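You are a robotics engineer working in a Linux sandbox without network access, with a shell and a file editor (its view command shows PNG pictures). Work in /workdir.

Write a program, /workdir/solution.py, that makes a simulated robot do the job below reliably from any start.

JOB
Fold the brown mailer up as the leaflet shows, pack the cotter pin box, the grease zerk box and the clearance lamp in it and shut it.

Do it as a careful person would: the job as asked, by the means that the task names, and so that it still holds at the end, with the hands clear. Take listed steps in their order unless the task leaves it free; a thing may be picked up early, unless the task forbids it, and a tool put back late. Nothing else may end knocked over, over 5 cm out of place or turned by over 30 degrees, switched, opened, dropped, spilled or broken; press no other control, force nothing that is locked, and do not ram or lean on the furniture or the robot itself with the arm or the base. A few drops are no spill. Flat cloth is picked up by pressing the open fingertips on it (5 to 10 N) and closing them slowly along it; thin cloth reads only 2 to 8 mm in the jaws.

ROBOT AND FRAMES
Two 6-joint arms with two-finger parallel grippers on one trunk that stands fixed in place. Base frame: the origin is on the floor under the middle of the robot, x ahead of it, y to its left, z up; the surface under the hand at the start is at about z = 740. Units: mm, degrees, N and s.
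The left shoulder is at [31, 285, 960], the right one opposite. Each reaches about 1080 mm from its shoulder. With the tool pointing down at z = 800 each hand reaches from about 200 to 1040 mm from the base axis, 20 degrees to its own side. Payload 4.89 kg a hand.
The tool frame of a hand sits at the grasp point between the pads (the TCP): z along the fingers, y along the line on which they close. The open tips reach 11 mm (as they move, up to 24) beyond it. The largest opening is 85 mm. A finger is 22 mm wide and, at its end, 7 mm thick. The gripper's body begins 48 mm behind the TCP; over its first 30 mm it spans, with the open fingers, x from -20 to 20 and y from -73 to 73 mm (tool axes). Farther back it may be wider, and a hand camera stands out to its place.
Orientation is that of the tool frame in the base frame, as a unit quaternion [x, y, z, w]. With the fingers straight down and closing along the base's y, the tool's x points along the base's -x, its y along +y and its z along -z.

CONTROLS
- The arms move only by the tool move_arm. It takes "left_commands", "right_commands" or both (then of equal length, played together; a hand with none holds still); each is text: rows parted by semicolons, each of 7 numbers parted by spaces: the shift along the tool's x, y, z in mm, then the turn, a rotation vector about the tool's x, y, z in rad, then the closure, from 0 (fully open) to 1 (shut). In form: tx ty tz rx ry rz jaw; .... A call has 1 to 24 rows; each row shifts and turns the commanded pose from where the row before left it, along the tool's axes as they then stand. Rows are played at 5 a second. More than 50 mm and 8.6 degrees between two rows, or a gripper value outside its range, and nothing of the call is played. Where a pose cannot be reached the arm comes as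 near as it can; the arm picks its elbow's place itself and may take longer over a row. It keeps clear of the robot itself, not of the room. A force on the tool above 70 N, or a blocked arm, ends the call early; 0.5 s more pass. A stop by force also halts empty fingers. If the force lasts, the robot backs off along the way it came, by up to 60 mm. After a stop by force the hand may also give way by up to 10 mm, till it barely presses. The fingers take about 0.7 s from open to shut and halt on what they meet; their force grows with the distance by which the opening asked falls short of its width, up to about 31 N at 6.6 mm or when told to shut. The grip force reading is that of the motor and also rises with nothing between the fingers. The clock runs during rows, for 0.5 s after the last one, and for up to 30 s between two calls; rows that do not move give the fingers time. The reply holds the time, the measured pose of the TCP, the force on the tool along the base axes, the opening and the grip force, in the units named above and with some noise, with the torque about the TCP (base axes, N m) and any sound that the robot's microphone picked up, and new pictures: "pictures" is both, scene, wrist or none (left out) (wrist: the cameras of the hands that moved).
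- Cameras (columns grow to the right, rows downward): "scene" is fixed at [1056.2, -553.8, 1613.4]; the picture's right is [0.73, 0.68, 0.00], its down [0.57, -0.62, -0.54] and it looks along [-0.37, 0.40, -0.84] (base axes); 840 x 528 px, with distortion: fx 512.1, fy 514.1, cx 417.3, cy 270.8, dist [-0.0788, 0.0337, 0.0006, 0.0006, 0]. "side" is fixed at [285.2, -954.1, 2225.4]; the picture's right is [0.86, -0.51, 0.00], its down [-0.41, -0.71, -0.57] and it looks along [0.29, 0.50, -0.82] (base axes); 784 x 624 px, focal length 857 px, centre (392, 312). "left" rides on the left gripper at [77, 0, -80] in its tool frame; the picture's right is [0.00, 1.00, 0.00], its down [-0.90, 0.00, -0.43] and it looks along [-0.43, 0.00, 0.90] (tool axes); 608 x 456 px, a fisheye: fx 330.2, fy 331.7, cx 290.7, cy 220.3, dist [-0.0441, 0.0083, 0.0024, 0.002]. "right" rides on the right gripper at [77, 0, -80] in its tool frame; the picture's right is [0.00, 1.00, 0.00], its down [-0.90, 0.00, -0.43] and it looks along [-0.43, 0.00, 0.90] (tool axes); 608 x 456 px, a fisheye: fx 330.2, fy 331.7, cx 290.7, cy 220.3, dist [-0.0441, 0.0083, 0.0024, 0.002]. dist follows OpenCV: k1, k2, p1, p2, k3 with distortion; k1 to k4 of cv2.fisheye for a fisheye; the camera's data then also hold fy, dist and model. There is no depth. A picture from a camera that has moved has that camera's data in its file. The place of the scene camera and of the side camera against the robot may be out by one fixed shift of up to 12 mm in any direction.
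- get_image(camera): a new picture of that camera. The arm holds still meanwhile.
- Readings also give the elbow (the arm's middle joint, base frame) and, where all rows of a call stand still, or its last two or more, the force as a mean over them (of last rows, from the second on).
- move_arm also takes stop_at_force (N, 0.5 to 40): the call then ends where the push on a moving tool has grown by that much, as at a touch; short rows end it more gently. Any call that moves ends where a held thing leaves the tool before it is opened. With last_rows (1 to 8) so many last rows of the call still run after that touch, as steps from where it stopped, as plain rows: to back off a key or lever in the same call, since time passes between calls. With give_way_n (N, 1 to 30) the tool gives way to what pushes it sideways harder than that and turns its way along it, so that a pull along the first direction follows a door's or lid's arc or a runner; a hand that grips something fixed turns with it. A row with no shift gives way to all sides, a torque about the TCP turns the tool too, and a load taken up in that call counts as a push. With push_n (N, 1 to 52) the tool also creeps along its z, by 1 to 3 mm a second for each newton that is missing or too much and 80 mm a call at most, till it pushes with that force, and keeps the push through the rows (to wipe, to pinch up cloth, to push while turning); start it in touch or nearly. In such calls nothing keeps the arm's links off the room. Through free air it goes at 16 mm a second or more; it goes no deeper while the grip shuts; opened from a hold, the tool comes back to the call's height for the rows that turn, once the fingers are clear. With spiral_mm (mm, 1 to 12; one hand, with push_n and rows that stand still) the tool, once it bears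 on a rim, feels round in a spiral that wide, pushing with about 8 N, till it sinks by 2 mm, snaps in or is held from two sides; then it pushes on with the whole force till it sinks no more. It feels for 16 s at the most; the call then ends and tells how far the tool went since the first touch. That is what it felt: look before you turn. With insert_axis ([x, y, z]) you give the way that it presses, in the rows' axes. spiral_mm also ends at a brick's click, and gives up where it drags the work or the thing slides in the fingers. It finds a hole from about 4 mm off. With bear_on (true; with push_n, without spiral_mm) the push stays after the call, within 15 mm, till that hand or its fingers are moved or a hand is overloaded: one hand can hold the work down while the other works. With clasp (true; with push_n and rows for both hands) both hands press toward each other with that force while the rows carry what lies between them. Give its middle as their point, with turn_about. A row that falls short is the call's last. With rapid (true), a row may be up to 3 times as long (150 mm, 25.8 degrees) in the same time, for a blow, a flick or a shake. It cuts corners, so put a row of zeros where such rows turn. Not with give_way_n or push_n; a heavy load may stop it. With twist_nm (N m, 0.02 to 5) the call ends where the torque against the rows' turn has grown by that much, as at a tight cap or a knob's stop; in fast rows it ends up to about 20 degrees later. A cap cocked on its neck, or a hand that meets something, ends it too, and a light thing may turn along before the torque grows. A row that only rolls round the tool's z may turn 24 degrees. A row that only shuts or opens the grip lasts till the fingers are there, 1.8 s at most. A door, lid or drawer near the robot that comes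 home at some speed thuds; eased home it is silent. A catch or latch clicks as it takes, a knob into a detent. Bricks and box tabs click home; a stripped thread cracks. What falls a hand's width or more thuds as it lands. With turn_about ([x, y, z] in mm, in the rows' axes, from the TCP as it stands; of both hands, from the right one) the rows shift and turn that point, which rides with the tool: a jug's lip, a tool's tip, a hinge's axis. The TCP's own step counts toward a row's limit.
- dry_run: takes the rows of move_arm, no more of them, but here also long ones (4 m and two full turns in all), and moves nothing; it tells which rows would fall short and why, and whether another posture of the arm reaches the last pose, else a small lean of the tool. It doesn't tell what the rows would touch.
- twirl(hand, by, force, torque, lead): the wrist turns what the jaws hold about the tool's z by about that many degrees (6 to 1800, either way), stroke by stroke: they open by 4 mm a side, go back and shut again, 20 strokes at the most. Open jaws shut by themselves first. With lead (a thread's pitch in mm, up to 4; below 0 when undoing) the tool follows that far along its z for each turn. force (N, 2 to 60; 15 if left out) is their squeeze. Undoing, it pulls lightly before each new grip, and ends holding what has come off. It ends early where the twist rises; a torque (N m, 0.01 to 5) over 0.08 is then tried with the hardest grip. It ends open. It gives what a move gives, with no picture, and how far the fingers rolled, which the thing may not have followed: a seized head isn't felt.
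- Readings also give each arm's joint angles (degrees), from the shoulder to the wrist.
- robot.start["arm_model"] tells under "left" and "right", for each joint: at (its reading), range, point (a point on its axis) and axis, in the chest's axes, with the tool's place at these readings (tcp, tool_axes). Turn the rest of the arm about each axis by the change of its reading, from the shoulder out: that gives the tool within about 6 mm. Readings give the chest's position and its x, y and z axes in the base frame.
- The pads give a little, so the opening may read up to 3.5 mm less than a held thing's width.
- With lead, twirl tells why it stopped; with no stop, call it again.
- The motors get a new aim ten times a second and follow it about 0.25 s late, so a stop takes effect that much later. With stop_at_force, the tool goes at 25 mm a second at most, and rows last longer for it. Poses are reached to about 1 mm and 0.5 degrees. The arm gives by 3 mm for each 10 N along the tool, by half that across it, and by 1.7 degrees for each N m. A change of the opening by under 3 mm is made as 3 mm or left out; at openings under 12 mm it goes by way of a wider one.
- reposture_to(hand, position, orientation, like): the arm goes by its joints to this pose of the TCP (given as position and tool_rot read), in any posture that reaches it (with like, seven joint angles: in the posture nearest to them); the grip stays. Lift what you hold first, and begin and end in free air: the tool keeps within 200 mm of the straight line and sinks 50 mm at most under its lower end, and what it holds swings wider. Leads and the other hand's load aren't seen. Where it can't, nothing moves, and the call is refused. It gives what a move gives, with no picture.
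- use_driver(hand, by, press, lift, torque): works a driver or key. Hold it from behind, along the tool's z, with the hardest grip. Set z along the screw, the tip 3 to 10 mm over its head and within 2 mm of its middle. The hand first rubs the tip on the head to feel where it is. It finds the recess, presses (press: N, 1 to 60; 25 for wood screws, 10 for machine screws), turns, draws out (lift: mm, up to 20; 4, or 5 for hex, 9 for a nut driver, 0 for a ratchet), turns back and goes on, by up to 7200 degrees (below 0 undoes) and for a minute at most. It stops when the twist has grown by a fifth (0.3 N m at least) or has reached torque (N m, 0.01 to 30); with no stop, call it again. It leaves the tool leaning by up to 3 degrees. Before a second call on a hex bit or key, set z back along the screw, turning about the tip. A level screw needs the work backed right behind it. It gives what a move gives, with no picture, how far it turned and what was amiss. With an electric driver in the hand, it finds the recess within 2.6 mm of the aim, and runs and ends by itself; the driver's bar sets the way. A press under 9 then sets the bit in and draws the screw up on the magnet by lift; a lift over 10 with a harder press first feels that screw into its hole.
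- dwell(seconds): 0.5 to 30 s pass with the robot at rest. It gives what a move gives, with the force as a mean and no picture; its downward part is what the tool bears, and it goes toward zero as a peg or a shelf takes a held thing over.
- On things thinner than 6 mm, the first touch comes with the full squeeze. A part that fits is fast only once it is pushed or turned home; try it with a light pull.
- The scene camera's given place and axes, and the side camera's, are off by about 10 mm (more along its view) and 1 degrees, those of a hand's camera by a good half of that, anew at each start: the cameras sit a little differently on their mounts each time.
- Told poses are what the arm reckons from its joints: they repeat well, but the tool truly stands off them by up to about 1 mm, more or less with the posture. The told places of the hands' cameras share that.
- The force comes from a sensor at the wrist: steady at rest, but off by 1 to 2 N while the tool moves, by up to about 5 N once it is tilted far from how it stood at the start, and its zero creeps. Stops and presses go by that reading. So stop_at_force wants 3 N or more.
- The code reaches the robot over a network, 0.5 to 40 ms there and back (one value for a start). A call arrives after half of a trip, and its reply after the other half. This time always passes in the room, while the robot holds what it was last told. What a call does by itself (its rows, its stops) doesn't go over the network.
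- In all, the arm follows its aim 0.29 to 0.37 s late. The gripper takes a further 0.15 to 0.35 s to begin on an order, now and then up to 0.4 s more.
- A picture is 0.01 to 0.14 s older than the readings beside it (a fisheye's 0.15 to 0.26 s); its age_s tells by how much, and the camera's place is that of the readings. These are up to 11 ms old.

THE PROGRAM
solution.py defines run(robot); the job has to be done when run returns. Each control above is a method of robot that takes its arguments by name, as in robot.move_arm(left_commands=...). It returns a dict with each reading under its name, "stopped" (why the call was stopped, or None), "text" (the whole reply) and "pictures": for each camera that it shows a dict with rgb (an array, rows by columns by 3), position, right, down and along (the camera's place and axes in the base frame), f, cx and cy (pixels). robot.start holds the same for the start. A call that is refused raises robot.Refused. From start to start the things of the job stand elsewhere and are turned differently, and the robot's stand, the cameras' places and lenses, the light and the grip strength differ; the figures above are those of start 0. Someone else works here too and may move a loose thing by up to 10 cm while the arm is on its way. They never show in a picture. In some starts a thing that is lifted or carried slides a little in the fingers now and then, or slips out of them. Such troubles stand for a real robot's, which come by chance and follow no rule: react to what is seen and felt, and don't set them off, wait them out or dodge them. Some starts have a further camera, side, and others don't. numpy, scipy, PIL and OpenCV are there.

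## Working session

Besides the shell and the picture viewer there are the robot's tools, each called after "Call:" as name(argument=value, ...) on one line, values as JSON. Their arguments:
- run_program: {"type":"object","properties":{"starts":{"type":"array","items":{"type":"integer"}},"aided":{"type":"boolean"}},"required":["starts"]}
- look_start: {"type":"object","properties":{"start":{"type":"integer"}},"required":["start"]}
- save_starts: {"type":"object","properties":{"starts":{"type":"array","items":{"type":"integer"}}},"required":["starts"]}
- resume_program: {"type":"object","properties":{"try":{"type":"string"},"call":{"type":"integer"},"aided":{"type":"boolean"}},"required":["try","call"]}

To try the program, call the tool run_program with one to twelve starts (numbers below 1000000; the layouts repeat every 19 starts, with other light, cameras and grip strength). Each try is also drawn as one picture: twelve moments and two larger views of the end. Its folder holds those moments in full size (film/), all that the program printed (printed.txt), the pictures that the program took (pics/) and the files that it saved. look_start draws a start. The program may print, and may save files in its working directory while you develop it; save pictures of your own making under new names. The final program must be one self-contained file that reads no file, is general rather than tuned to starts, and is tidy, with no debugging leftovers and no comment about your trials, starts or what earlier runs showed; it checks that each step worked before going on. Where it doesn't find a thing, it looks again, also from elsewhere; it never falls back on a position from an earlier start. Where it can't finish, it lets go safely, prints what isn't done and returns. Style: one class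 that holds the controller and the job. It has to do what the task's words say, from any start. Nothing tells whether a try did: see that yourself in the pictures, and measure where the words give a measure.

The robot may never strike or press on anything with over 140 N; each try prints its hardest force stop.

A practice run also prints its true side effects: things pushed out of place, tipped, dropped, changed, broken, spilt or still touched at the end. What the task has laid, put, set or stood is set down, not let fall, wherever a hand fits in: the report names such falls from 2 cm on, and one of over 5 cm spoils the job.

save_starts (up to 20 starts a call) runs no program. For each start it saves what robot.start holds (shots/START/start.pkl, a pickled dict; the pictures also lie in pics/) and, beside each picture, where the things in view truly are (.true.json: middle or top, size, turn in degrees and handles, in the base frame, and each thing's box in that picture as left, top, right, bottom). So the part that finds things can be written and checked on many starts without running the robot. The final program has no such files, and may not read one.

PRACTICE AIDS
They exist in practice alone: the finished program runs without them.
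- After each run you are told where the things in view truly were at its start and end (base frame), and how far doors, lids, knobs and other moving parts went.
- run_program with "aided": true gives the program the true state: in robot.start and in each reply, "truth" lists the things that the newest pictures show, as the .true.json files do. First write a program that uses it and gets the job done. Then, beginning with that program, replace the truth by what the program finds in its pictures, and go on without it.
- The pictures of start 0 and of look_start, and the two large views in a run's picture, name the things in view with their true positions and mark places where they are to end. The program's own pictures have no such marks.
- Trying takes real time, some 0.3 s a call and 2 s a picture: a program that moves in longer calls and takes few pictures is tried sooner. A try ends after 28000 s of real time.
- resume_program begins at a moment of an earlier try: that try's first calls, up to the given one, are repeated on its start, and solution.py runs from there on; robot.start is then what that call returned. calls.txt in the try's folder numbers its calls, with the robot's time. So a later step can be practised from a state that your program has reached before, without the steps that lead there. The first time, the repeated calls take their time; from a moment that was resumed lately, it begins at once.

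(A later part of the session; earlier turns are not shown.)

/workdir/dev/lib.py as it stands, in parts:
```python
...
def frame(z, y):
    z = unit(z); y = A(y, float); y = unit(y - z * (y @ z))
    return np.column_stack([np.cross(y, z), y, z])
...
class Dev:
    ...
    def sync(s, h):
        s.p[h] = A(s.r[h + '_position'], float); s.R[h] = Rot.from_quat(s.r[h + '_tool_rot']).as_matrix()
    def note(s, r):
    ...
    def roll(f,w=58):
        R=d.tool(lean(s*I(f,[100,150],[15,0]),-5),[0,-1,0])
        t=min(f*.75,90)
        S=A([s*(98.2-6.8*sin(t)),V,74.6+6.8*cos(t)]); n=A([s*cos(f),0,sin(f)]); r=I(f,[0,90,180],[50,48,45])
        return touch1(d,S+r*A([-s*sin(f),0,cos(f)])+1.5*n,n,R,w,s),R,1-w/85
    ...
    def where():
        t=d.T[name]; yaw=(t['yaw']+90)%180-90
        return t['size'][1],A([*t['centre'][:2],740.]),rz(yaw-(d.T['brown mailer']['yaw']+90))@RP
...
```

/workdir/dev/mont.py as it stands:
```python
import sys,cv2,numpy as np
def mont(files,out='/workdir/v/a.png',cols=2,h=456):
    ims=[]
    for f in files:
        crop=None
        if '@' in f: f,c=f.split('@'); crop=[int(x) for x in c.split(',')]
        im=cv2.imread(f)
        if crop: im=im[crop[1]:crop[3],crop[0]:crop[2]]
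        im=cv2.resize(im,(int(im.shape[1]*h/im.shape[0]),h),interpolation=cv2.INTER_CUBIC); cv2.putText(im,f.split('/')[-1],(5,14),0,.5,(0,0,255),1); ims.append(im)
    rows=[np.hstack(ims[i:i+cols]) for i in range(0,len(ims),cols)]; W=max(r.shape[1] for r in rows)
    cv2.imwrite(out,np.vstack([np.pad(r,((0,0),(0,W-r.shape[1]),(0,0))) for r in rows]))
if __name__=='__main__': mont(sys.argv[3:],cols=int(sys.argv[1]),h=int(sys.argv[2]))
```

Call:
run_program(starts=[3,4,8], aided=true)

```text
start 3: the program crashed; ended at 45 s after 37 calls; force stops 1, the hardest at 142 N; side effects: order box flap is still touched; picture: runs/033_start3/film.png
truly, at the start (base frame, mm): brown mailer middle [793.0, -116.0, 741.0], turned 158.0 degrees; cotter pin box middle [625.0, 197.0, 748.0], turned 165.0 degrees; brown mailer inside top [792.0, -120.0, 743.0], turned 158.0 degrees; grease zerk box middle [852.0, 198.0, 748.0], turned -45.0 degrees; clearance lamp middle [655.0, -458.0, 748.0], turned -112.0 degrees; brown mailer right lid wing middle [619.0, -245.0, 741.0], turned to 0.0 degrees (shut 90.0, open 0.0); brown mailer right back ear middle [648.0, -157.0, 741.0], turned to 0.0 degrees (shut 90.0, open 0.0); brown mailer right inner wall middle [594.0, -37.0, 741.0], turned to 0.0 degrees (shut 90.0, open 0.0); brown mailer right front ear middle [715.0, 13.0, 741.0], turned to -0.0 degrees (shut 90.0, open 0.0); brown mailer right wall top middle [631.0, -52.0, 741.0], turned to 0.0 degrees (shut 90.0, open 0.0); brown mailer lid middle [725.0, -288.0, 741.0], turned to -0.0 degrees (shut 90.0, open 0.0); brown mailer tuck flap middle [693.0, -369.0, 741.0], turned to -0.0 degrees (shut 90.0, open 0.0); brown mailer right outer wall middle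 [668.0, -66.0, 741.0], turned to -0.0 degrees (shut 90.0, open 0.0); brown mailer back wall middle [759.0, -203.0, 741.0], turned to -0.0 degrees (shut 90.0, open 0.0)
truly, at the end (base frame, mm): brown mailer middle [798.0, -95.0, 742.0], turned 157.0 degrees; cotter pin box middle [625.0, 197.0, 748.0], turned 165.0 degrees; brown mailer inside top [796.0, -99.0, 743.0], turned 157.0 degrees; grease zerk box middle [852.0, 198.0, 748.0], turned -45.0 degrees; clearance lamp middle [655.0, -458.0, 748.0], turned -112.0 degrees; brown mailer tuck flap middle [692.0, -346.0, 741.0], turned to 0.1 degrees (shut 90.0, open 0.0); brown mailer lid middle [726.0, -265.0, 742.0], turned to -0.1 degrees (shut 90.0, open 0.0); brown mailer front wall middle [834.0, -10.0, 741.0], turned to 0.0 degrees (shut 90.0, open 0.0); brown mailer left front ear middle [944.0, -57.0, 742.0], turned to 0.0 degrees (shut 90.0, open 0.0); brown mailer right lid wing middle [621.0, -221.0, 742.0], turned to 0.1 degrees (shut 90.0, open 0.0); brown mailer left lid wing middle [832.0, -309.0, 742.0], turned to 0.1 degrees (shut 90.0, open 0.0); brown mailer back wall middle [762.0, -181.0, 742.0], turned to 0.1 degrees (shut 90.0, open 0.0); brown mailer right front ear middle [722.0, 36.0, 742.0], turned to 0.0 degrees (shut 90.0, open 0.0); brown mailer left outer wall middle [922.0, -147.0, 742.0], turned to 0.0 degrees (shut 90.0, open 0.0); brown mailer right back ear middle [652.0, -133.0, 742.0], turned to 0.0 degrees (shut 90.0, open 0.0); brown mailer left back ear middle [873.0, -226.0, 742.0], turned to 0.0 degrees (shut 90.0, open 0.0)
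truly, parts that move: brown mailer right lid wing turns from 90 (shut) to 0 (open) degrees: 0 at the start, 0 to 0.1 on the way, 0.1 at the end; brown mailer right back ear turns from 90 (shut) to 0 (open) degrees: 0 at the start, 0 to 0 on the way, 0 at the end; brown mailer right inner wall turns from 90 (shut) to 0 (open) degrees: 0 at the start, 0 to 0 on the way, 0 at the end; brown mailer right front ear turns from 90 (shut) to 0 (open) degrees: -0 at the start, -0 to -0 on the way, 0 at the end; brown mailer right wall top turns from 90 (shut) to 0 (open) degrees: 0 at the start, 0 to 0 on the way, 0 at the end; brown mailer lid turns from 90 (shut) to 0 (open) degrees: -0 at the start, -0.1 to -0 on the way, -0.1 at the end; brown mailer tuck flap turns from 90 (shut) to 0 (open) degrees: -0 at the start, -0 to 0.1 on the way, 0.1 at the end; brown mailer right outer wall turns from 90 (shut) to 0 (open) degrees: -0 at the start, -0 to -0 on the way, -0 at the end
view left t=13.0 p [ 696.5 -141.4 1073.9] err [-0.8 -0.1  0.4] F [-0.4  0.3  0.4] w 0.0 
view left t=15.9 p [779.2 -71.6 981. ] err [-0.3  0.2  0.2] F [-0.4  0.6  0.6] w 0.0 
   off left 51.27430530829768
view left t=18.3 p [ 743.6 -153.  1023.7] err [ 16.8  43.3 -21.7] F [0.1 0.8 0. ] w 0.0 
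   off left 321.03658670002085
view right t=25.4 p [ 697.7 -158.7 1073. ] err [ 0.4 -0.  -0.5] F [-0.6 -0.7  0.3] w 0.0 
view right t=28.3 p [ 780.3 -228.7  980.5] err [ 0.8 -0.5 -0.3] F [1.  0.4 0.7] w 0.0 
view right t=31.3 p [ 727.3 -103.3 1045.7] err [0.5 0.4 0.3] F [-1.1 -1.  -0.4] w 0.0 
   off left 229.54252329361543
 B=-0 rfe=-0 lbe=0 rbe=0 ro=-0 rt=0 ri=0 LID=-0 lw=0 rw=0 tuck=-0 | [793.0, -116.0, 741.0] yaw 158.0 tilt 0
   off left 95.26748071596101
   off left 94.35337714995268
   off left 99.14035868468235
   off left 160.93363343532818
   off right 148.10187997544188
 F=0 B=0 lfe=0 rfe=0 lbe=0 rbe=0 lo=0 LID=-0 lw=0 rw=0 tuck=0 | [798.0, -95.0, 742.0] yaw 157.0 tilt 0
DRAG 3 [ 0. 30.  0.] 0 -> [ 3.6 21.6  0. ] -1.0 [[-0.2, -0.1, 0.7], [-1.7, -0.5, 8.0]] [[-0.5, 0.0, -0.2], [-0.8, -4.6, 6.7]]
 F=0 B=0 lfe=0 rfe=0 lbe=0 rbe=0 lo=0 LID=-0 lw=0 rw=0 tuck=0 | [798.0, -95.0, 742.0] yaw 157.0 tilt 0
   >> ['stops so far: 1, the hardest at 142 N', 'stopped in row 4 (right hand): the force on the tool passed its limit at 142 N (the readings are from after the stop); the commanded pose is now the measured one']
force stop

start 4: the program ran to its end; ended at 70 s after 63 calls; force stops 0; side effects: none; picture: runs/033_start4/film.png
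truly, at the start (base frame, mm): brown mailer middle [639.0, -29.0, 741.0], turned -81.0 degrees; cotter pin box middle [892.0, 146.0, 748.0], turned -66.0 degrees; brown mailer inside top [642.0, -28.0, 743.0], turned -81.0 degrees; grease zerk box middle [618.0, 348.0, 748.0], turned -170.0 degrees; clearance lamp middle [780.0, -389.0, 748.0], turned 103.0 degrees; brown mailer right inner wall middle [671.0, -241.0, 741.0], turned to 0.0 degrees (shut 90.0, open 0.0); brown mailer right wall top middle [665.0, -202.0, 741.0], turned to 0.0 degrees (shut 90.0, open 0.0); brown mailer right outer wall middle [659.0, -162.0, 741.0], turned to -0.0 degrees (shut 90.0, open 0.0); brown mailer left inner wall middle [606.0, 183.0, 741.0], turned to 0.0 degrees (shut 90.0, open 0.0); brown mailer right back ear middle [747.0, -134.0, 741.0], turned to 0.0 degrees (shut 90.0, open 0.0); brown mailer left wall top middle [612.0, 144.0, 741.0], turned to 0.0 degrees (shut 90.0, open 0.0); brown mailer right front ear middle [566.0, -162.0, 741.0], turned to -0.0 degrees (shut 90.0, open 0.0); brown mailer left back ear middle [711.0, 104.0, 741.0], turned to 0.0 degrees (shut 90.0, open 0.0); brown mailer left lid wing middle [803.0, 112.0, 741.0], turned to 0.0 degrees (shut 90.0, open 0.0); brown mailer left outer wall middle [618.0, 104.0, 741.0], turned to -0.0 degrees (shut 90.0, open 0.0); brown mailer right lid wing middle [838.0, -114.0, 741.0], turned to 0.0 degrees (shut 90.0, open 0.0)
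truly, at the end (base frame, mm): brown mailer middle [641.0, -29.0, 742.0], turned -105.0 degrees; cotter pin box middle [892.0, 159.0, 748.0], turned -68.0 degrees; brown mailer inside top [645.0, -30.0, 743.0], turned -105.0 degrees; grease zerk box middle [618.0, 348.0, 748.0], turned -170.0 degrees; clearance lamp middle [780.0, -389.0, 748.0], turned 103.0 degrees; brown mailer left inner wall middle [697.0, 178.0, 742.0], turned to 0.0 degrees (shut 90.0, open 0.0); brown mailer right inner wall middle [586.0, -236.0, 741.0], turned to 0.0 degrees (shut 90.0, open 0.0); brown mailer left wall top middle [686.0, 140.0, 742.0], turned to -0.0 degrees (shut 90.0, open 0.0); brown mailer right wall top middle [597.0, -198.0, 742.0], turned to -0.0 degrees (shut 90.0, open 0.0); brown mailer left outer wall middle [676.0, 102.0, 742.0], turned to 0.0 degrees (shut 90.0, open 0.0); brown mailer right outer wall middle [607.0, -159.0, 742.0], turned to -0.0 degrees (shut 90.0, open 0.0); brown mailer left back ear middle [761.0, 64.0, 742.0], turned to 0.0 degrees (shut 90.0, open 0.0); brown mailer right front ear middle [522.0, -121.0, 742.0], turned to 0.0 degrees (shut 90.0, open 0.0); brown mailer left front ear middle [584.0, 111.0, 742.0], turned to 0.0 degrees (shut 90.0, open 0.0); brown mailer right back ear middle [699.0, -168.0, 742.0], turned to 0.0 degrees (shut 90.0, open 0.0); brown mailer left lid wing middle [849.0, 34.0, 742.0], turned to 0.0 degrees (shut 90.0, open 0.0)
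truly, parts that move: brown mailer right inner wall turns from 90 (shut) to 0 (open) degrees: 0 at the start, 0 to 0 on the way, 0 at the end; brown mailer right wall top turns from 90 (shut) to 0 (open) degrees: 0 at the start, 0 to 0 on the way, -0 at the end; brown mailer right outer wall turns from 90 (shut) to 0 (open) degrees: -0 at the start, -0 to -0 on the way, -0 at the end; brown mailer left inner wall turns from 90 (shut) to 0 (open) degrees: 0 at the start, 0 to 0.1 on the way, 0 at the end; brown mailer right back ear turns from 90 (shut) to 0 (open) degrees: 0 at the start, 0 to 0 on the way, 0 at the end; brown mailer left wall top turns from 90 (shut) to 0 (open) degrees: 0 at the start, -0.1 to 0 on the way, -0 at the end; brown mailer right front ear turns from 90 (shut) to 0 (open) degrees: -0 at the start, -0 to -0 on the way, 0 at the end; brown mailer left back ear turns from 90 (shut) to 0 (open) degrees: 0 at the start, 0 to 0 on the way, 0 at the end
view left t=13.0 p [ 625.4  -10.4 1073.5] err [0.4 0.5 0. ] F [ 1.4  0.1 -0.6] w 0.0 
view left t=15.9 p [707.9  59.1 980.5] err [ 0.6  0.5 -0.3] F [ 1.3 -0.1  0.2] w 0.0 
view left t=19.0 p [ 654.1  -66.2 1045.2] err [-0.4 -0.3 -0.2] F [ 0.9 -0.2  0.2] w 0.0 
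view right t=25.4 p [ 625.4  -28.4 1073.2] err [ 0.4 -0.1 -0.3] F [-0.5 -0.2 -0.3] w 0.0 
view right t=28.4 p [707.4 -98.4 980.5] err [ 0.1 -0.5 -0.3] F [0.4 0.2 0.3] w 0.0 
view right t=31.4 p [ 654.7   26.2 1045.4] err [ 0.2 -0.5 -0. ] F [0.1 0.8 0.1] w 0.0 
 lfe=-0 rfe=-0 lbe=0 rbe=0 lo=-0 lt=0 li=0 ro=-0 rt=0 ri=0 lw=0 | [639.0, -29.0, 741.0] yaw -81.0 tilt 0
 lfe=0 rfe=0 lbe=0 rbe=0 lo=0 lt=-0 li=0 ro=0 rt=-0 ri=0 rw=0 | [640.0, -4.0, 741.0] yaw -82.0 tilt 0
DRAG 3 [ 0. 30.  0.] 0 -> [ 1. 25.  0.] -1.0 [[-0.9, 1.1, 8.6], [-1.8, 0.3, 7.0]] [[-0.1, -3.4, 9.9], [-0.6, -3.1, 6.4]]
 lfe=0 rfe=0 lbe=0 rbe=0 lo=0 lt=-0 li=0 ro=0 rt=-0 ri=0 rw=0 | [640.0, -4.0, 741.0] yaw -82.0 tilt 0
 lfe=0 rfe=0 lbe=0 rbe=0 lo=0 lt=-0 li=0 ro=0 rt=-0 ri=0 lw=0 | [640.0, -30.0, 742.0] yaw -81.0 tilt 0
DRAG 1.2 [  0. -30.   0.] 0 -> [  0. -26.   0.] 1.0 [[2.1, 1.1, 4.0], [0.4, 0.9, 2.8]] [[1.1, 2.1, 4.8], [-0.2, 1.7, 2.4]]
 lfe=0 rfe=0 lbe=0 rbe=0 lo=0 lt=-0 li=0 ro=0 rt=-0 ri=0 lw=0 | [640.0, -30.0, 742.0] yaw -81.0 tilt 0
 lfe=0 rfe=0 lbe=0 rbe=0 lo=0 lt=-0 li=0 ro=0 rt=-0 ri=0 lw=0 | [642.0, -30.0, 742.0] yaw -94.0 tilt 0
DRAG 3 [0. 0. 0.] -15.0 -> [2. 0. 0.] -13.0 [[-1.3, 0.5, 9.8], [-1.5, -0.1, 6.9]] [[-3.7, 1.5, 9.6], [1.6, 1.5, 6.0]]
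 lfe=0 rfe=0 lbe=0 rbe=0 lo=0 lt=-0 li=0 ro=0 rt=-0 ri=0 lw=0 | [642.0, -30.0, 742.0] yaw -94.0 tilt 0
 lfe=0 rfe=0 lbe=0 rbe=0 lo=0 lt=-0 li=0 ro=-0 rt=-0 ri=0 lw=0 | [641.0, -29.0, 742.0] yaw -105.0 tilt 0
DRAG 1.2 [0. 0. 0.] -15.0 -> [-1.  1.  0.] -11.0 [[0.1, 0.2, 4.9], [-0.8, 0.7, 4.4]] [[-1.3, 2.3, 5.6], [2.5, -0.4, 4.4]]

start 8: the program crashed; ended at 59 s after 57 calls; force stops 1, the hardest at 82 N; side effects: order box flap is still touched; picture: runs/033_start8/film.png
truly, at the start (base frame, mm): brown mailer middle [711.0, -94.0, 741.0], turned -41.0 degrees; cotter pin box middle [668.0, 356.0, 748.0], turned 68.0 degrees; brown mailer inside top [714.0, -91.0, 743.0], turned -41.0 degrees; grease zerk box middle [792.0, 332.0, 748.0], turned 30.0 degrees; clearance lamp middle [744.0, -331.0, 748.0], turned 33.0 degrees; brown mailer left inner wall middle [550.0, 47.0, 741.0], turned to 0.0 degrees (shut 90.0, open 0.0); brown mailer left front ear middle [560.0, -84.0, 741.0], turned to -0.0 degrees (shut 90.0, open 0.0); brown mailer front wall middle [650.0, -164.0, 741.0], turned to 0.0 degrees (shut 90.0, open 0.0); brown mailer left wall top middle [580.0, 21.0, 741.0], turned to 0.0 degrees (shut 90.0, open 0.0); brown mailer left lid wing middle [747.0, 119.0, 741.0], turned to 0.0 degrees (shut 90.0, open 0.0); brown mailer left back ear middle [681.0, 54.0, 741.0], turned to 0.0 degrees (shut 90.0, open 0.0); brown mailer left outer wall middle [610.0, -5.0, 741.0], turned to -0.0 degrees (shut 90.0, open 0.0); brown mailer right front ear middle [741.0, -242.0, 741.0], turned to -0.0 degrees (shut 90.0, open 0.0); brown mailer right outer wall middle [812.0, -183.0, 741.0], turned to -0.0 degrees (shut 90.0, open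 0.0); brown mailer back wall middle [773.0, -24.0, 741.0], turned to -0.0 degrees (shut 90.0, open 0.0); brown mailer lid middle [833.0, 44.0, 741.0], turned to -0.0 degrees (shut 90.0, open 0.0)
truly, at the end (base frame, mm): brown mailer middle [701.0, -81.0, 741.0], turned -51.0 degrees; cotter pin box middle [668.0, 356.0, 748.0], turned 68.0 degrees; brown mailer inside top [704.0, -79.0, 743.0], turned -51.0 degrees; grease zerk box middle [792.0, 332.0, 748.0], turned 30.0 degrees; clearance lamp middle [744.0, -331.0, 748.0], turned 33.0 degrees; brown mailer tuck flap middle [912.0, 90.0, 741.0], turned to 0.0 degrees (shut 90.0, open 0.0); brown mailer front wall middle [628.0, -139.0, 741.0], turned to -0.0 degrees (shut 90.0, open 0.0); brown mailer lid middle [844.0, 35.0, 742.0], turned to -0.0 degrees (shut 90.0, open 0.0); brown mailer left front ear middle [554.0, -45.0, 742.0], turned to 0.1 degrees (shut 90.0, open 0.0); brown mailer right lid wing middle [915.0, -54.0, 742.0], turned to 0.0 degrees (shut 90.0, open 0.0); brown mailer right front ear middle [705.0, -232.0, 742.0], turned to 0.0 degrees (shut 90.0, open 0.0); brown mailer left lid wing middle [772.0, 123.0, 742.0], turned to 0.0 degrees (shut 90.0, open 0.0); brown mailer left outer wall middle [616.0, 24.0, 742.0], turned to 0.0 degrees (shut 90.0, open 0.0); brown mailer back wall middle [773.0, -23.0, 742.0], turned to 0.0 degrees (shut 90.0, open 0.0); brown mailer right outer wall middle [785.0, -186.0, 742.0], turned to 0.0 degrees (shut 90.0, open 0.0); brown mailer left wall top middle [591.0, 55.0, 742.0], turned to 0.0 degrees (shut 90.0, open 0.0)
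truly, parts that move: brown mailer left inner wall turns from 90 (shut) to 0 (open) degrees: 0 at the start, 0 to 0 on the way, 0 at the end; brown mailer left front ear turns from 90 (shut) to 0 (open) degrees: -0 at the start, -0 to 0.1 on the way, 0.1 at the end; brown mailer front wall turns from 90 (shut) to 0 (open) degrees: 0 at the start, 0 to 0 on the way, -0 at the end; brown mailer left wall top turns from 90 (shut) to 0 (open) degrees: 0 at the start, 0 to 0 on the way, 0 at the end; brown mailer left lid wing turns from 90 (shut) to 0 (open) degrees: 0 at the start, 0 to 0 on the way, 0 at the end; brown mailer left back ear turns from 90 (shut) to 0 (open) degrees: 0 at the start, 0 to 0 on the way, 0 at the end; brown mailer left outer wall turns from 90 (shut) to 0 (open) degrees: -0 at the start, -0 to -0 on the way, 0 at the end; brown mailer right front ear turns from 90 (shut) to 0 (open) degrees: -0 at the start, -0 to -0 on the way, 0 at the end
view left t=12.7 p [ 676.7  -39.4 1073.5] err [-0.4  0.6  0. ] F [-0.2  0.6  0.8] w 0.0 
view left t=15.5 p [759.2  30.3 981.1] err [-0.2  0.8  0.3] F [-0.9  0.5 -1.5] w 0.0 
view left t=18.5 p [ 705.9  -94.7 1045.7] err [-0.8  0.3  0.3] F [ 0.1 -0.2  0.7] w 0.0 
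view right t=24.5 p [ 677.6  -56.9 1073.7] err [0.5 0.5 0.2] F [-0.3 -0.4  0.9] w 0.0 
view right t=27.4 p [ 760.  -126.7  980.9] err [0.6 0.3 0.1] F [-1.1 -0.2 -1.4] w 0.0 
view right t=30.2 p [ 707.2   -2.7 1046. ] err [ 0.5 -0.3  0.6] F [-0.8 -0.4  0.7] w 0.0 
 F=0 lfe=-0 rfe=-0 lbe=0 lo=-0 lt=0 li=0 ro=-0 rt=0 ri=0 lw=0 | [711.0, -94.0, 741.0] yaw -41.0 tilt 0
 F=0 B=-0 lfe=0 rfe=0 lo=0 lt=0 ro=0 LID=0 lw=0 rw=0 tuck=-0 | [712.0, -70.0, 742.0] yaw -41.0 tilt 0
DRAG 3 [ 0. 30.  0.] 0 -> [ 1. 24.  0.] 0.0 [[0.2, 0.3, 4.8], [-2.8, -1.4, 7.4]] [[0.3, -1.9, 4.1], [-1.7, -3.1, 7.2]]
 F=0 B=-0 lfe=0 rfe=0 lo=0 lt=0 ro=0 LID=0 lw=0 rw=0 tuck=-0 | [712.0, -70.0, 742.0] yaw -41.0 tilt 0
 F=-0 B=0 lfe=0 rfe=0 lo=0 ro=0 rt=0 LID=-0 lw=0 rw=0 tuck=0 | [712.0, -94.0, 742.0] yaw -41.0 tilt 0
DRAG 1.2 [  0. -30.   0.] 0 -> [  0. -24.   0.] 0.0 [[0.5, -0.4, 2.9], [-0.9, -0.5, 4.0]] [[0.2, 1.7, 2.8], [-1.7, 0.7, 2.9]]
 F=-0 B=0 lfe=0 rfe=0 lo=0 ro=0 rt=0 LID=-0 lw=0 rw=0 tuck=0 | [712.0, -94.0, 742.0] yaw -41.0 tilt 0
   off left 172.7308558853804
   off right 148.80289273493707
 F=-0 B=0 lfe=0 rfe=0 lo=0 lt=0 ro=-0 LID=-0 lw=0 rw=0 tuck=0 | [701.0, -81.0, 742.0] yaw -51.0 tilt 0
DRAG 3 [0. 0. 0.] -15.0 -> [-0.4  2.   0. ] -10.0 [[-0.2, -0.4, 4.5], [-3.0, -0.3, 8.9]] [[0.0, 2.4, 6.2], [0.7, -2.7, 6.3]]
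 F=-0 B=0 lfe=0 rfe=0 lo=0 lt=0 ro=-0 LID=-0 lw=0 rw=0 tuck=0 | [701.0, -81.0, 742.0] yaw -51.0 tilt 0
   >> ['stops so far: 1, the hardest at 82 N', 'stopped in row 3 (left hand): the force on the tool passed its limit at 82 N (the readings are from after the stop); the commanded pose is now the measured one']
force stop
```

```bash
cd /workdir; ls runs/033_start4/pics/*.png | head -16 | tr '\n' ' '; cd runs; f=$(ls 033_start4/pics/*.png | grep -v scene | sed -n '4,13p'); g=$(ls 033_start3/pics/*.png | grep -v scene | grep -v side| sed -n '3,12p'); echo $g; python3 ../dev/mont.py 5 228 $f $g
```

```text
runs/033_start4/pics/000_left.png runs/033_start4/pics/000_right.png runs/033_start4/pics/000_scene.png runs/033_start4/pics/000_side.png runs/033_start4/pics/002_left.png runs/033_start4/pics/003_right.png runs/033_start4/pics/006_left.png runs/033_start4/pics/007_right.png runs/033_start4/pics/008_scene.png runs/033_start4/pics/012_left.png runs/033_start4/pics/014_left.png runs/033_start4/pics/017_left.png runs/033_start4/pics/021_right.png runs/033_start4/pics/023_right.png runs/033_start4/pics/026_right.png runs/033_start4/pics/029_left.png 033_start3/pics/002_left.png 033_start3/pics/003_right.png 033_start3/pics/006_left.png 033_start3/pics/007_right.png 033_start3/pics/012_left.png 033_start3/pics/014_left.png 033_start3/pics/017_left.png 033_start3/pics/021_right.png 033_start3/pics/023_right.png 033_start3/pics/026_right.png
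```

View /workdir/v/a.png

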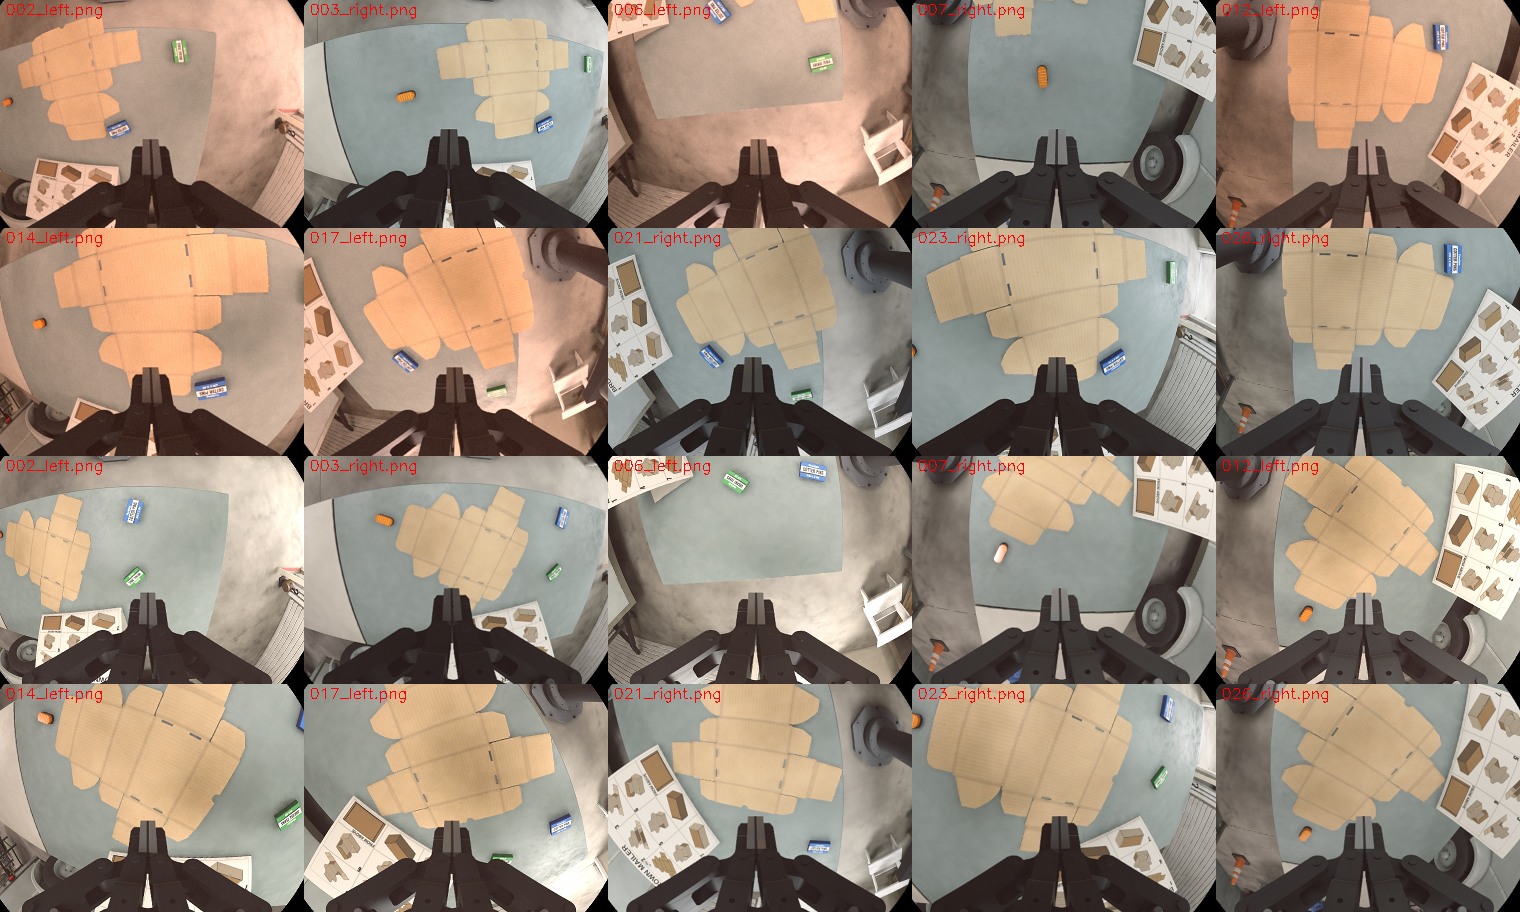

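```bash
mkdir -p /workdir/src; cd /workdir/src; cat > a_geo.py <<'E'
"""Fold a roll-end mailer from its flat blank, pack three small things in it and shut it.

Mailer frame: origin on the table under the middle of the mailer's floor, u to the robot's
right, v toward the lid, w up. A side s is +1 (right) or -1 (left) and names a hand, too.
"""
import cv2
import numpy as np
from scipy.spatial.transform import Rotation

A = np.array
ramp = np.interp
RIGHT, LEFT = 1, -1
HAND = {RIGHT: 'right', LEFT: 'left'}
TABLE = 740.0
CARD = 3.0
UP = A([0., 0., 1.])
HOME = np.diag([-1., 1., -1.])      # tool pointing down, its camera toward the robot
CAMERA = A([77., 0., -80.])         # hand camera in the tool frame
SHUT_TIP = A([(sx * x, sy * y, z) for x, y, z in ((9, 6, 0), (11, 7, -4), (10, 12, -6))
              for sx in (1, -1) for sy in (1, -1)], float)

# Things to pack: length, width, height.
THINGS = {'cotter pin box': (75, 48, 17), 'grease zerk box': (70, 44, 17),
          'clearance lamp': (70, 30, 16)}


def both_halves(half):
    return half + [(-u, v) for u, v in reversed(half)]


# Panels of the flat blank: parent, a point of the crease, its axis, outline.
PANELS = {
    'floor': (None, None, None, both_halves([(98.2, -56.5), (98.2, 56.5)])),
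    'front': ('floor', (0, -56.5), (-1, 0, 0), both_halves([(94.8, -129.5), (94.8, -56.5)])),
    'back': ('floor', (0, 56.5), (1, 0, 0), both_halves([(94.8, 56.5), (94.8, 129.5)])),
    'lid': ('back', (0, 129.5), (1, 0, 0), both_halves([(86.8, 129.5), (86.8, 239)])),
    'flap': ('lid', (0, 239), (1, 0, 0),
             both_halves([(82, 239), (82, 285), (76, 299), (62, 305)])),
}
EAR = [(94.8, 58.5), (141, 58.5), (145.5, 63), (145.5, 111), (120, 125), (94.8, 127)]
SIDE_PANELS = {
    'front ear': ('front', 94.8, [(u, -v) for u, v in EAR]),
    'back ear': ('back', 94.8, EAR),
    'outer': ('floor', 98.2, [(98.2, -57), (171.3, -57), (171.3, 57), (98.2, 57)]),
    'rim': ('outer', 171.3, [(171.3, -53), (178.1, -53), (178.1, 53), (171.3, 53)]),
    'inner': ('rim', 178.1, [(178.1, -53), (247, -50), (247, 50), (178.1, 53)]),
    'wing': ('lid', 86.8, [(86.8, 130.5), (106, 135), (135, 158), (152, 190), (153, 207),
                           (86.8, 232)]),
}
PANELS.update({
    (name, s): ((parent, s) if parent in SIDE_PANELS else parent, (s * crease, 0), (0, -s, 0),
                [(s * u, v) for u, v in outline])
    for name, (parent, crease, outline) in SIDE_PANELS.items() for s in HAND})


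def sin(deg):
    return np.sin(np.radians(deg))


def cos(deg):
    return np.cos(np.radians(deg))


def unit(v):
    return A(v, float) / np.linalg.norm(v)


def wrap(deg, period=360):
    return (deg + period / 2) % period - period / 2


def turn(axis, deg):
    return cv2.Rodrigues(unit(axis) * np.radians(deg))[0]


def panel_frame(name, folds):
    """Rotation and shift that take a panel from the flat blank to its folded place."""
    parent, point, axis, _ = PANELS[name]
    if parent is None:
        return np.eye(3), np.zeros(3)
    R, t = panel_frame(parent, folds)
    Q, p = turn(axis, folds.get(name, 0)), A([*point, CARD / 2])
    return R @ Q, t + R @ (p - Q @ p)


def outer_face(name, folds, u, v):
    """A point on a panel's printed face, and that face's normal."""
    R, t = panel_frame(name, folds)
    return t + R @ A([u, v, 0.]), -R[:, 2]


def place(pose):
    """Rotation and origin of a frame that lies on the table at (x, y, yaw)."""
    return turn(UP, pose[2]), A([pose[0], pose[1], TABLE])


def mailer_solids(pose, folds):
    """Each panel as its lower and upper outline, in the base frame."""
    M, origin = place(pose)
    solids = []
    for name, (_, _, _, outline) in PANELS.items():
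        R, t = panel_frame(name, folds)
        faces = A([[(u, v, w) for u, v in outline] for w in (0, CARD)])
        solids.append((faces @ R.T + t) @ M.T + origin)
    return solids
E
cat > b_vis.py <<'E'


def project(shot, points, fix=None):
    """Pixels of base frame points; fix corrects the camera's mount (mm, degrees)."""
    fix = shot['fix'] if fix is None else fix
    axes = shot['axes'] @ cv2.Rodrigues(np.radians(fix[3:]))[0]
    q = (points - shot['position'] - shot['axes'] @ fix[:3]) @ axes
    r = np.hypot(q[..., 0], q[..., 1]) + 1e-9
    t = np.arctan2(r, q[..., 2])
    k = shot['dist']
    g = t * (1 + t ** 2 * (k[0] + t ** 2 * (k[1] + t ** 2 * (k[2] + t ** 2 * k[3])))) / r
    return q[..., :2] * g[..., None] * shot['focal'] + shot['centre']


def sample(image, pixels, outside=0):
    flat = pixels.reshape(-1, pixels.shape[-2], 2).astype(np.float32)
    out = cv2.remap(image, flat, None, cv2.INTER_LINEAR, borderValue=[outside] * 4)
    return out.reshape(pixels.shape[:-1] + image.shape[2:])


def table_grid(xs, ys, height=0):
    x, y = np.meshgrid(xs, ys, indexing='ij')
    return np.stack([x, y, np.full(x.shape, TABLE + height)], -1)


def make_shot(picture):
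    """A hand camera's picture, with its colours as log red/green and log blue/green."""
    rgb = cv2.GaussianBlur(picture['rgb'].astype(np.float32), (0, 0), 0.8)
    log = np.log(rgb + 6)
    return {'position': A(picture['position'], float), 'dist': picture['dist'],
            'axes': np.column_stack([picture[k] for k in ('right', 'down', 'along')]),
            'focal': A([picture['f'], picture['fy']]), 'centre': A([picture['cx'], picture['cy']]),
            'hue': log[..., [0, 2]] - log[..., 1:2], 'light': rgb.max(-1), 'fix': np.zeros(6)}


def table_colour(shot):
    """Hue and brightness of the table: the cooler part of what lies before the robot."""
    pixels = project(shot, table_grid(np.arange(600, 880, 5.), np.arange(-500, 500, 5.)))
    hue, light = sample(shot['hue'], pixels).reshape(-1, 2), sample(shot['light'], pixels).ravel()
    lit = light > 0.5 * np.median(light[light > 0])
    warmth = hue[:, 0] - hue[:, 1]
    low, high = np.percentile(warmth[lit], (12, 40))
    bare = lit & (warmth >= low) & (warmth <= high)
    return np.median(hue[bare], 0), np.median(light[bare])


def tint(shot, hue, light):
    """Add maps of what each pixel may be, judged against the table's colour."""
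    red, blue = np.moveaxis(shot['hue'] - hue, -1, 0)
    seen = shot['light'] > 0.42 * light
    rows, cols = np.indices(seen.shape)
    seen &= np.hypot(rows - shot['centre'][1], cols - shot['centre'][0]) < 345
    seen = cv2.erode(seen.astype(np.uint8), np.ones((3, 3))) > 0
    shot['seen'] = seen.astype(np.float32)
    shot['red'], shot['blue'] = red, blue
    shot['warm'] = np.minimum(red - blue, 1)
    card = (red > 0.12) & (blue < -0.17) & (red - blue > 0.36) & (red - blue < 1.5)
    shot['card'] = (card & seen).astype(np.float32)
    shot['bare'] = ((np.hypot(red, blue) < 0.11) & seen).astype(np.float32)


def rim_points(solids, counts):
    """Points along the outlines of prisms; counts gives their number for each side."""
    out = []
    for solid, count in zip(solids, counts):
        side = np.repeat(np.arange(len(count)), count)
        part = np.concatenate([(np.arange(n) + 0.5) / n for n in count])[:, None]
        way = np.roll(solid, -1, 1) - solid
        out.append((solid[:, side] + part * way[:, side]).reshape(-1, 3))
    return np.vstack(out)


def silhouette(shot, solids, zoom=3):
    """Mask of the picture that the prisms cover, zoom times finer than the picture."""
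    mask = np.zeros(A(shot['seen'].shape) * zoom, np.uint8)
    part = np.arange(8)[:, None] / 8
    for solid in solids:
        ring = solid[:, :, None] + part * (np.roll(solid, -1, 1) - solid)[:, :, None]
        low, top = np.round(((project(shot, ring.reshape(2, -1, 3)) + 0.5) * zoom - 0.5) * 16)
        walls = np.stack([low, np.roll(low, -1, 0), np.roll(top, -1, 0), top], 1)
        for polygon in (low, top, *walls):
            cv2.fillPoly(mask, [polygon.astype(np.int32)], 1, shift=4)
    return mask


def find_edges(shot, solids, counts, reach, key):
    """Match the prisms' silhouette with steps in the map shot[key], up to reach pixels off.

    Returns which rim points were matched, their normals, the matches and how many were tried.
    """
    points = rim_points(solids, counts)
    pixels = project(shot, points)
    ahead = rim_points([s + 0.01 * (np.roll(s, -1, 1) - s) for s in solids], counts)
    along = project(shot, ahead) - pixels
    normal = along[:, ::-1] * (1, -1) / (np.linalg.norm(along, axis=1, keepdims=True) + 1e-9)
    mask = silhouette(shot, solids).astype(np.float32)

    def covered(offset):
        return sample(mask, (pixels + offset * normal + 0.5) * 3 - 0.5) > 0.5
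    normal = normal * np.where(covered(1), -1, 1)[:, None]
    which = np.flatnonzero(covered(-1) & covered(-3) & ~covered(0.7) & ~covered(2) & ~covered(4))
    if len(which) == 0:
        return which, normal[which], pixels[which], 0
    steps = np.arange(-reach - 2, reach + 2.01, 0.5)
    lines = pixels[which, None] + steps[:, None] * normal[which, None]
    seen = sample(shot['seen'], lines) > 0.99
    value = sample(shot[key], lines)
    drop = (value[:, :-4] - value[:, 4:]) * (seen[:, :-4] & seen[:, 4:])
    best = np.argmax((drop * (1 - 0.4 * np.abs(steps[2:-2]) / (reach + 1)))[:, 2:-2], 1) + 2
    near = np.take_along_axis(drop, best[:, None] + np.arange(-2, 3), 1)
    weight = np.maximum(near - 0.5 * near[:, 2:3], 0) + 1e-9
    offset = steps[2:-2][best] + weight @ np.arange(-1, 1.1, 0.5) / weight.sum(1)
    good = near[:, 2] > 0.12
    tried = int(seen[:, len(steps) // 2 - 6:len(steps) // 2 + 7].all(1).sum())
    which = which[good]
    return which, normal[which], pixels[which] + offset[good, None] * normal[which], tried


def fit_outline(shots, model, start, spread, key='warm', reaches=(14, 8, 4, 2, 2), mounts=()):
    """Fit the numbers of model(numbers), which gives prisms, to its outline in the shots.

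    spread tells how far each number may be off. The mounts of the hands named in mounts are
    fitted, too. Returns the numbers, their doubt, and the share of the outline that matches.
    """
    n = len(start)
    prior = np.concatenate([start, [0], np.zeros(6 * len(mounts))])
    spread = np.concatenate([spread, [1], np.tile([5, 5, 5, 0.7, 0.7, 0.7], len(mounts))])
    x = prior.copy()
    counts = [np.ceil(np.linalg.norm(np.roll(s[0], -1, 0) - s[0], axis=1) / 4).astype(int)
              for s in model(start)]

    def misses(x, matches):
        points = rim_points(model(x[:n]), counts)
        fixes = {s: x[n + 1 + 6 * i:n + 7 + 6 * i] for i, s in enumerate(mounts)}
        return np.concatenate([
            ((project(shot, points[which], fixes.get(shot['side'])) - found) * normal).sum(1)
            + x[n] for shot, (which, normal, found, _) in zip(shots, matches)])
    for reach in reaches:
        matches = [find_edges(shot, model(x[:n]), counts, reach, key) for shot in shots]
        miss = misses(x, matches)
        slope = np.column_stack([misses(x + 0.1 * e, matches) - miss for e in np.eye(len(x))]) * 10
        step = np.zeros(len(x))
        for scale in (reach / 2, reach / 4, reach / 4):
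            weight = 0.25 / (1 + ((miss + slope @ step) / scale) ** 2) ** 2
            stiffness = slope.T * weight @ slope + np.diag(spread ** -2.0)
            step = np.linalg.solve(stiffness, (prior - x) / spread ** 2 - slope.T @ (weight * miss))
        x += step
        for shot in shots:
            if shot['side'] in mounts:
                at = n + 1 + 6 * mounts.index(shot['side'])
                shot['fix'][:] = x[at:at + 6]
    tried = sum(match[3] for match in matches)
    share = np.sum(np.abs(miss + slope @ step) < 1.2) / max(tried, 20)
    return x[:n], np.sqrt(np.diag(np.linalg.inv(stiffness)))[:n], share


MAP_STEP = 4.0
MAP_X, MAP_Y = np.arange(250, 1250, MAP_STEP), np.arange(-800, 800, MAP_STEP)


def table_map(shots, key, height=0):
    """Share of the shots that show key at each place of the table; -1 where none sees it."""
    grid = table_grid(MAP_X, MAP_Y, height)
    pixels = [project(shot, grid) for shot in shots]
    seen = sum(sample(shot['seen'], p) for shot, p in zip(shots, pixels))
    hits = sum(sample(shot[key], p) for shot, p in zip(shots, pixels))
    return np.where(seen > 0.5, hits / np.maximum(seen, 0.5), -1).astype(np.float32)


def footprint(solids, corner=(MAP_X[0], MAP_Y[0]), shape=(len(MAP_X), len(MAP_Y))):
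    mask = np.zeros(shape, np.uint8)
    for solid in solids:
        cells = ((solid.reshape(-1, 3)[:, :2] - corner) / MAP_STEP)[:, ::-1]
        cv2.fillConvexPoly(mask, cv2.convexHull(np.round(cells * 16).astype(np.int32)), 1, shift=4)
    return mask


def grow(mask, mm):
    return cv2.distanceTransform((mask == 0).astype(np.uint8), cv2.DIST_L2, 5) * MAP_STEP <= mm


def search_mailer(shots, folds, yaws):
    """Rough (x, y, yaw) of the flat blank, from anywhere on the table."""
    card = table_map(shots, 'card')
    card = np.where(card < 0, 0, 2 * card - 1)
    half = 88
    padded = np.pad(card, half)
    best = (-np.inf, None)
    for yaw in yaws:
        inside = footprint(mailer_solids((0, 0, yaw), folds), (-half * MAP_STEP,) * 2,
                           (2 * half + 1,) * 2)
        template = (2.0 * inside - grow(inside, 24)).astype(np.float32)
        _, score, _, (j, i) = cv2.minMaxLoc(cv2.matchTemplate(padded, template, cv2.TM_CCORR))
        if score > best[0]:
            best = (score, A([MAP_X[i], MAP_Y[j], yaw]))
    return best[1]
E
cat > ../dev/off.py <<'E'
import sys,glob,json,time
exec(open('/workdir/src/a_geo.py').read()+open('/workdir/src/b_vis.py').read())
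np.set_printoptions(precision=2,suppress=True,linewidth=200)
def load(f):
    p=json.load(open(f[:-4]+'.json')); p['rgb']=cv2.imread(f)[...,::-1]; s=make_shot(p); s['side']=1 if 'right' in f.split('/')[-1] else -1; s['rgb']=p['rgb']; s['file']=f; return s
def loadrun(d,lo=1,hi=10**6):
    fs=[f for f in sorted(glob.glob(d+'/pics/*.png'),key=lambda f:int(f.split('/')[-1].split('_')[0])) if ('left' in f or 'right' in f) and lo<=int(f.split('/')[-1].split('_')[0])<=hi]
    S=[load(f) for f in fs]; fix={1:np.zeros(6),-1:np.zeros(6)}; col={}
    for s in S:
        if s['side'] not in col: col[s['side']]=table_colour(s)
        tint(s,*col[s['side']]); s['fix']=fix[s['side']]
    return S,fix,col
def overlay(s,solids,z=2):
    im=cv2.resize(np.ascontiguousarray(s['rgb'][...,::-1]),None,fx=z,fy=z,interpolation=cv2.INTER_CUBIC)
    m=silhouette(s,solids,z); im[(m>0)&(cv2.erode(m,np.ones((3,3)))==0)]=(0,0,255); return im
E
cd ../dev; cat > t3.py <<'E'
from off import *
acc=[]
for st in (3,4,8):
    S,fix,col=loadrun(f'/workdir/runs/033_start{st}'); S=S[:10]; t=time.time()
    p=search_mailer(S[:2],{},np.arange(0,360,4)); print(st,col,p,time.time()-t)
    p,d,sh=fit_outline(S[:2]+S[4:],lambda x:mailer_solids(x,{}),p,[30,30,10],reaches=(20,12,8,4,2,2),mounts=(1,-1)); print(p,d,sh,fix,time.time()-t)
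    for s in S[:2]+S[4:]:
        q,d,sh=fit_outline([s],lambda x:mailer_solids(x,{}),p,[30,30,10]); print('   ',q-p,round(sh,2),end='')
        M,o=place(p); u,v=np.meshgrid(np.arange(0,265,.25),np.arange(320,-140,-.25))
        for sg in (1,-1):
            px=project(s,np.stack([sg*u,v,np.full(u.shape,2.5)],-1)@M.T+o); w=sample(s['seen'],px)
            if s is not S[0] and s is not S[1]: acc.append((sample(s['warm'],px)*w,w))
    print()
im=sum(a for a,w in acc)/(sum(w for a,w in acc)+1e-6); im=cv2.cvtColor(np.clip(im*330,0,255).astype(np.uint8),cv2.COLOR_GRAY2BGR); np.save('/tmp/acc.npy',im[...,0])
m=(im[...,0]>0.5*np.median(im[...,0][im[...,0]>120])).astype(np.uint8)
c=max(cv2.findContours(m,cv2.RETR_EXTERNAL,cv2.CHAIN_APPROX_NONE)[0],key=len); print([(round(a*.25,1),round(320-b*.25,1)) for a,b in cv2.approxPolyDP(c,2.5,True)[:,0].tolist()])
for n,(_,_,_,o) in PANELS.items(): cv2.polylines(im,[np.round(A([(u*4,(320-v)*4) for u,v in o])).astype(np.int32)],True,(0,0,255),1)
cv2.imwrite('/workdir/v/a.png',cv2.resize(cv2.rotate(im,cv2.ROTATE_90_CLOCKWISE),None,fx=.7,fy=.7,interpolation=cv2.INTER_AREA))
E
python3 t3.py
```

```text
3 {-1: (array([-0.02, -0.06], dtype=float32), np.float32(180.21217)), 1: (array([-0.04, -0.03], dtype=float32), np.float32(171.17784))} [ 790. -112.  160.] 0.4510023593902588
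[ 791.91 -114.8   158.88] [0.21 0.18 0.09] 0.6964285714285714 {1: array([ 0.05, -0.82, -2.23, -0.5 ,  0.15, -0.39]), -1: array([ 1.33, -0.01, -4.98,  0.98, -0.49, -1.  ])} 1.0647146701812744
    [-0.28  0.24  0.16] 0.8    [-0.74 -0.01  0.13] 0.73    [-0.12 -1.08 -0.22] 0.71    [-0.03  0.42  0.14] 0.71    [-0.53 -0.49 -0.11] 0.69    [1.22 0.53 0.3 ] 0.66    [ 2.19 -0.71 -0.48] 0.68    [ 0.7   0.03 -0.02] 0.73
4 {-1: (array([ 0.14, -0.12], dtype=float32), np.float32(174.20486)), 1: (array([-0.07, -0.  ], dtype=float32), np.float32(178.38828))} [630. -36. 280.] 0.43597841262817383
[636.8  -29.42 278.78] [0.2  0.23 0.1 ] 0.5155295991505177 {1: array([ 3.57, -0.79,  6.74, -0.99, -0.4 , -0.45]), -1: array([-6.06, -8.57,  3.05, -0.61,  0.5 , -0.38])} 1.0367863178253174
    [-0.15  0.03  0.16] 0.49    [-0.29 -0.1   0.08] 0.58    [-0.15  0.01 -0.16] 0.5    [0.79 0.88 0.45] 0.56    [ 2.79 -0.92  0.45] 0.53    [ 0.53  0.08 -0.01] 0.65    [ 0.14  0.49 -0.27] 0.69    [ 0.78  1.89 -0.51] 0.59
8 {-1: (array([-0.05, -0.02], dtype=float32), np.float32(124.81556)), 1: (array([-0.11,  0.  ], dtype=float32), np.float32(187.40831))} [ 710. -100.  320.] 0.43973588943481445
[710.21 -95.01 318.79] [0.25 0.19 0.1 ] 0.5424297136961568 {1: array([ 0.18, -2.1 ,  5.36,  0.  ,  0.11, -0.08]), -1: array([-0.09,  4.63, -8.14,  0.33,  0.47, -0.12])} 1.0092494487762451
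    [ 0.   -0.01 -0.07] 0.64    [-1.03 -0.   -0.  ] 0.6    [-2.34  0.8  -0.6 ] 0.58    [ 1.18 -0.51  0.38] 0.6    [ 0.52 -0.15  0.3 ] 0.55    [1.96 0.66 0.77] 0.53    [ 0.13  0.13 -0.28] 0.65    [ 0.46  0.58 -0.07] 0.62
[(0.0, 305.8), (0.0, -119.5), (5.2, -121.0), (10.8, -128.0), (16.0, -129.8), (87.2, -130.0), (92.2, -129.8), (99.8, -127.5), (122.2, -126.0), (141.8, -115.2), (146.8, -110.8), (147.5, -107.0), (147.2, -71.0), (145.5, -60.0), (147.0, -58.5), (167.0, -57.8), (176.5, -53.5), (245.0, -51.0), (247.5, -49.5), (251.5, -34.8), (251.5, -24.2), (249.2, -16.8), (248.8, -11.0), (249.0, 15.0), (251.5, 23.8), (251.5, 36.5), (249.5, 41.8), (249.0, 47.0), (247.0, 50.0), (243.5, 51.0), (174.2, 54.2), (168.5, 58.0), (148.2, 58.2), (145.5, 59.5), (147.2, 69.0), (147.0, 108.8), (146.2, 111.0), (142.8, 114.0), (122.2, 125.2), (99.0, 127.2), (96.2, 128.5), (95.0, 130.5), (98.0, 133.0), (110.0, 137.8), (122.2, 146.0), (135.2, 158.5), (148.5, 175.0), (150.8, 181.0), (150.5, 202.5), (149.5, 208.5), (145.2, 211.5), (93.0, 230.5), (89.0, 233.0), (87.2, 237.5), (83.2, 241.5), (82.5, 244.0), (82.5, 281.8), (81.0, 290.5), (77.2, 297.5), (71.2, 302.8), (65.5, 305.0), (59.0, 306.0)]
```

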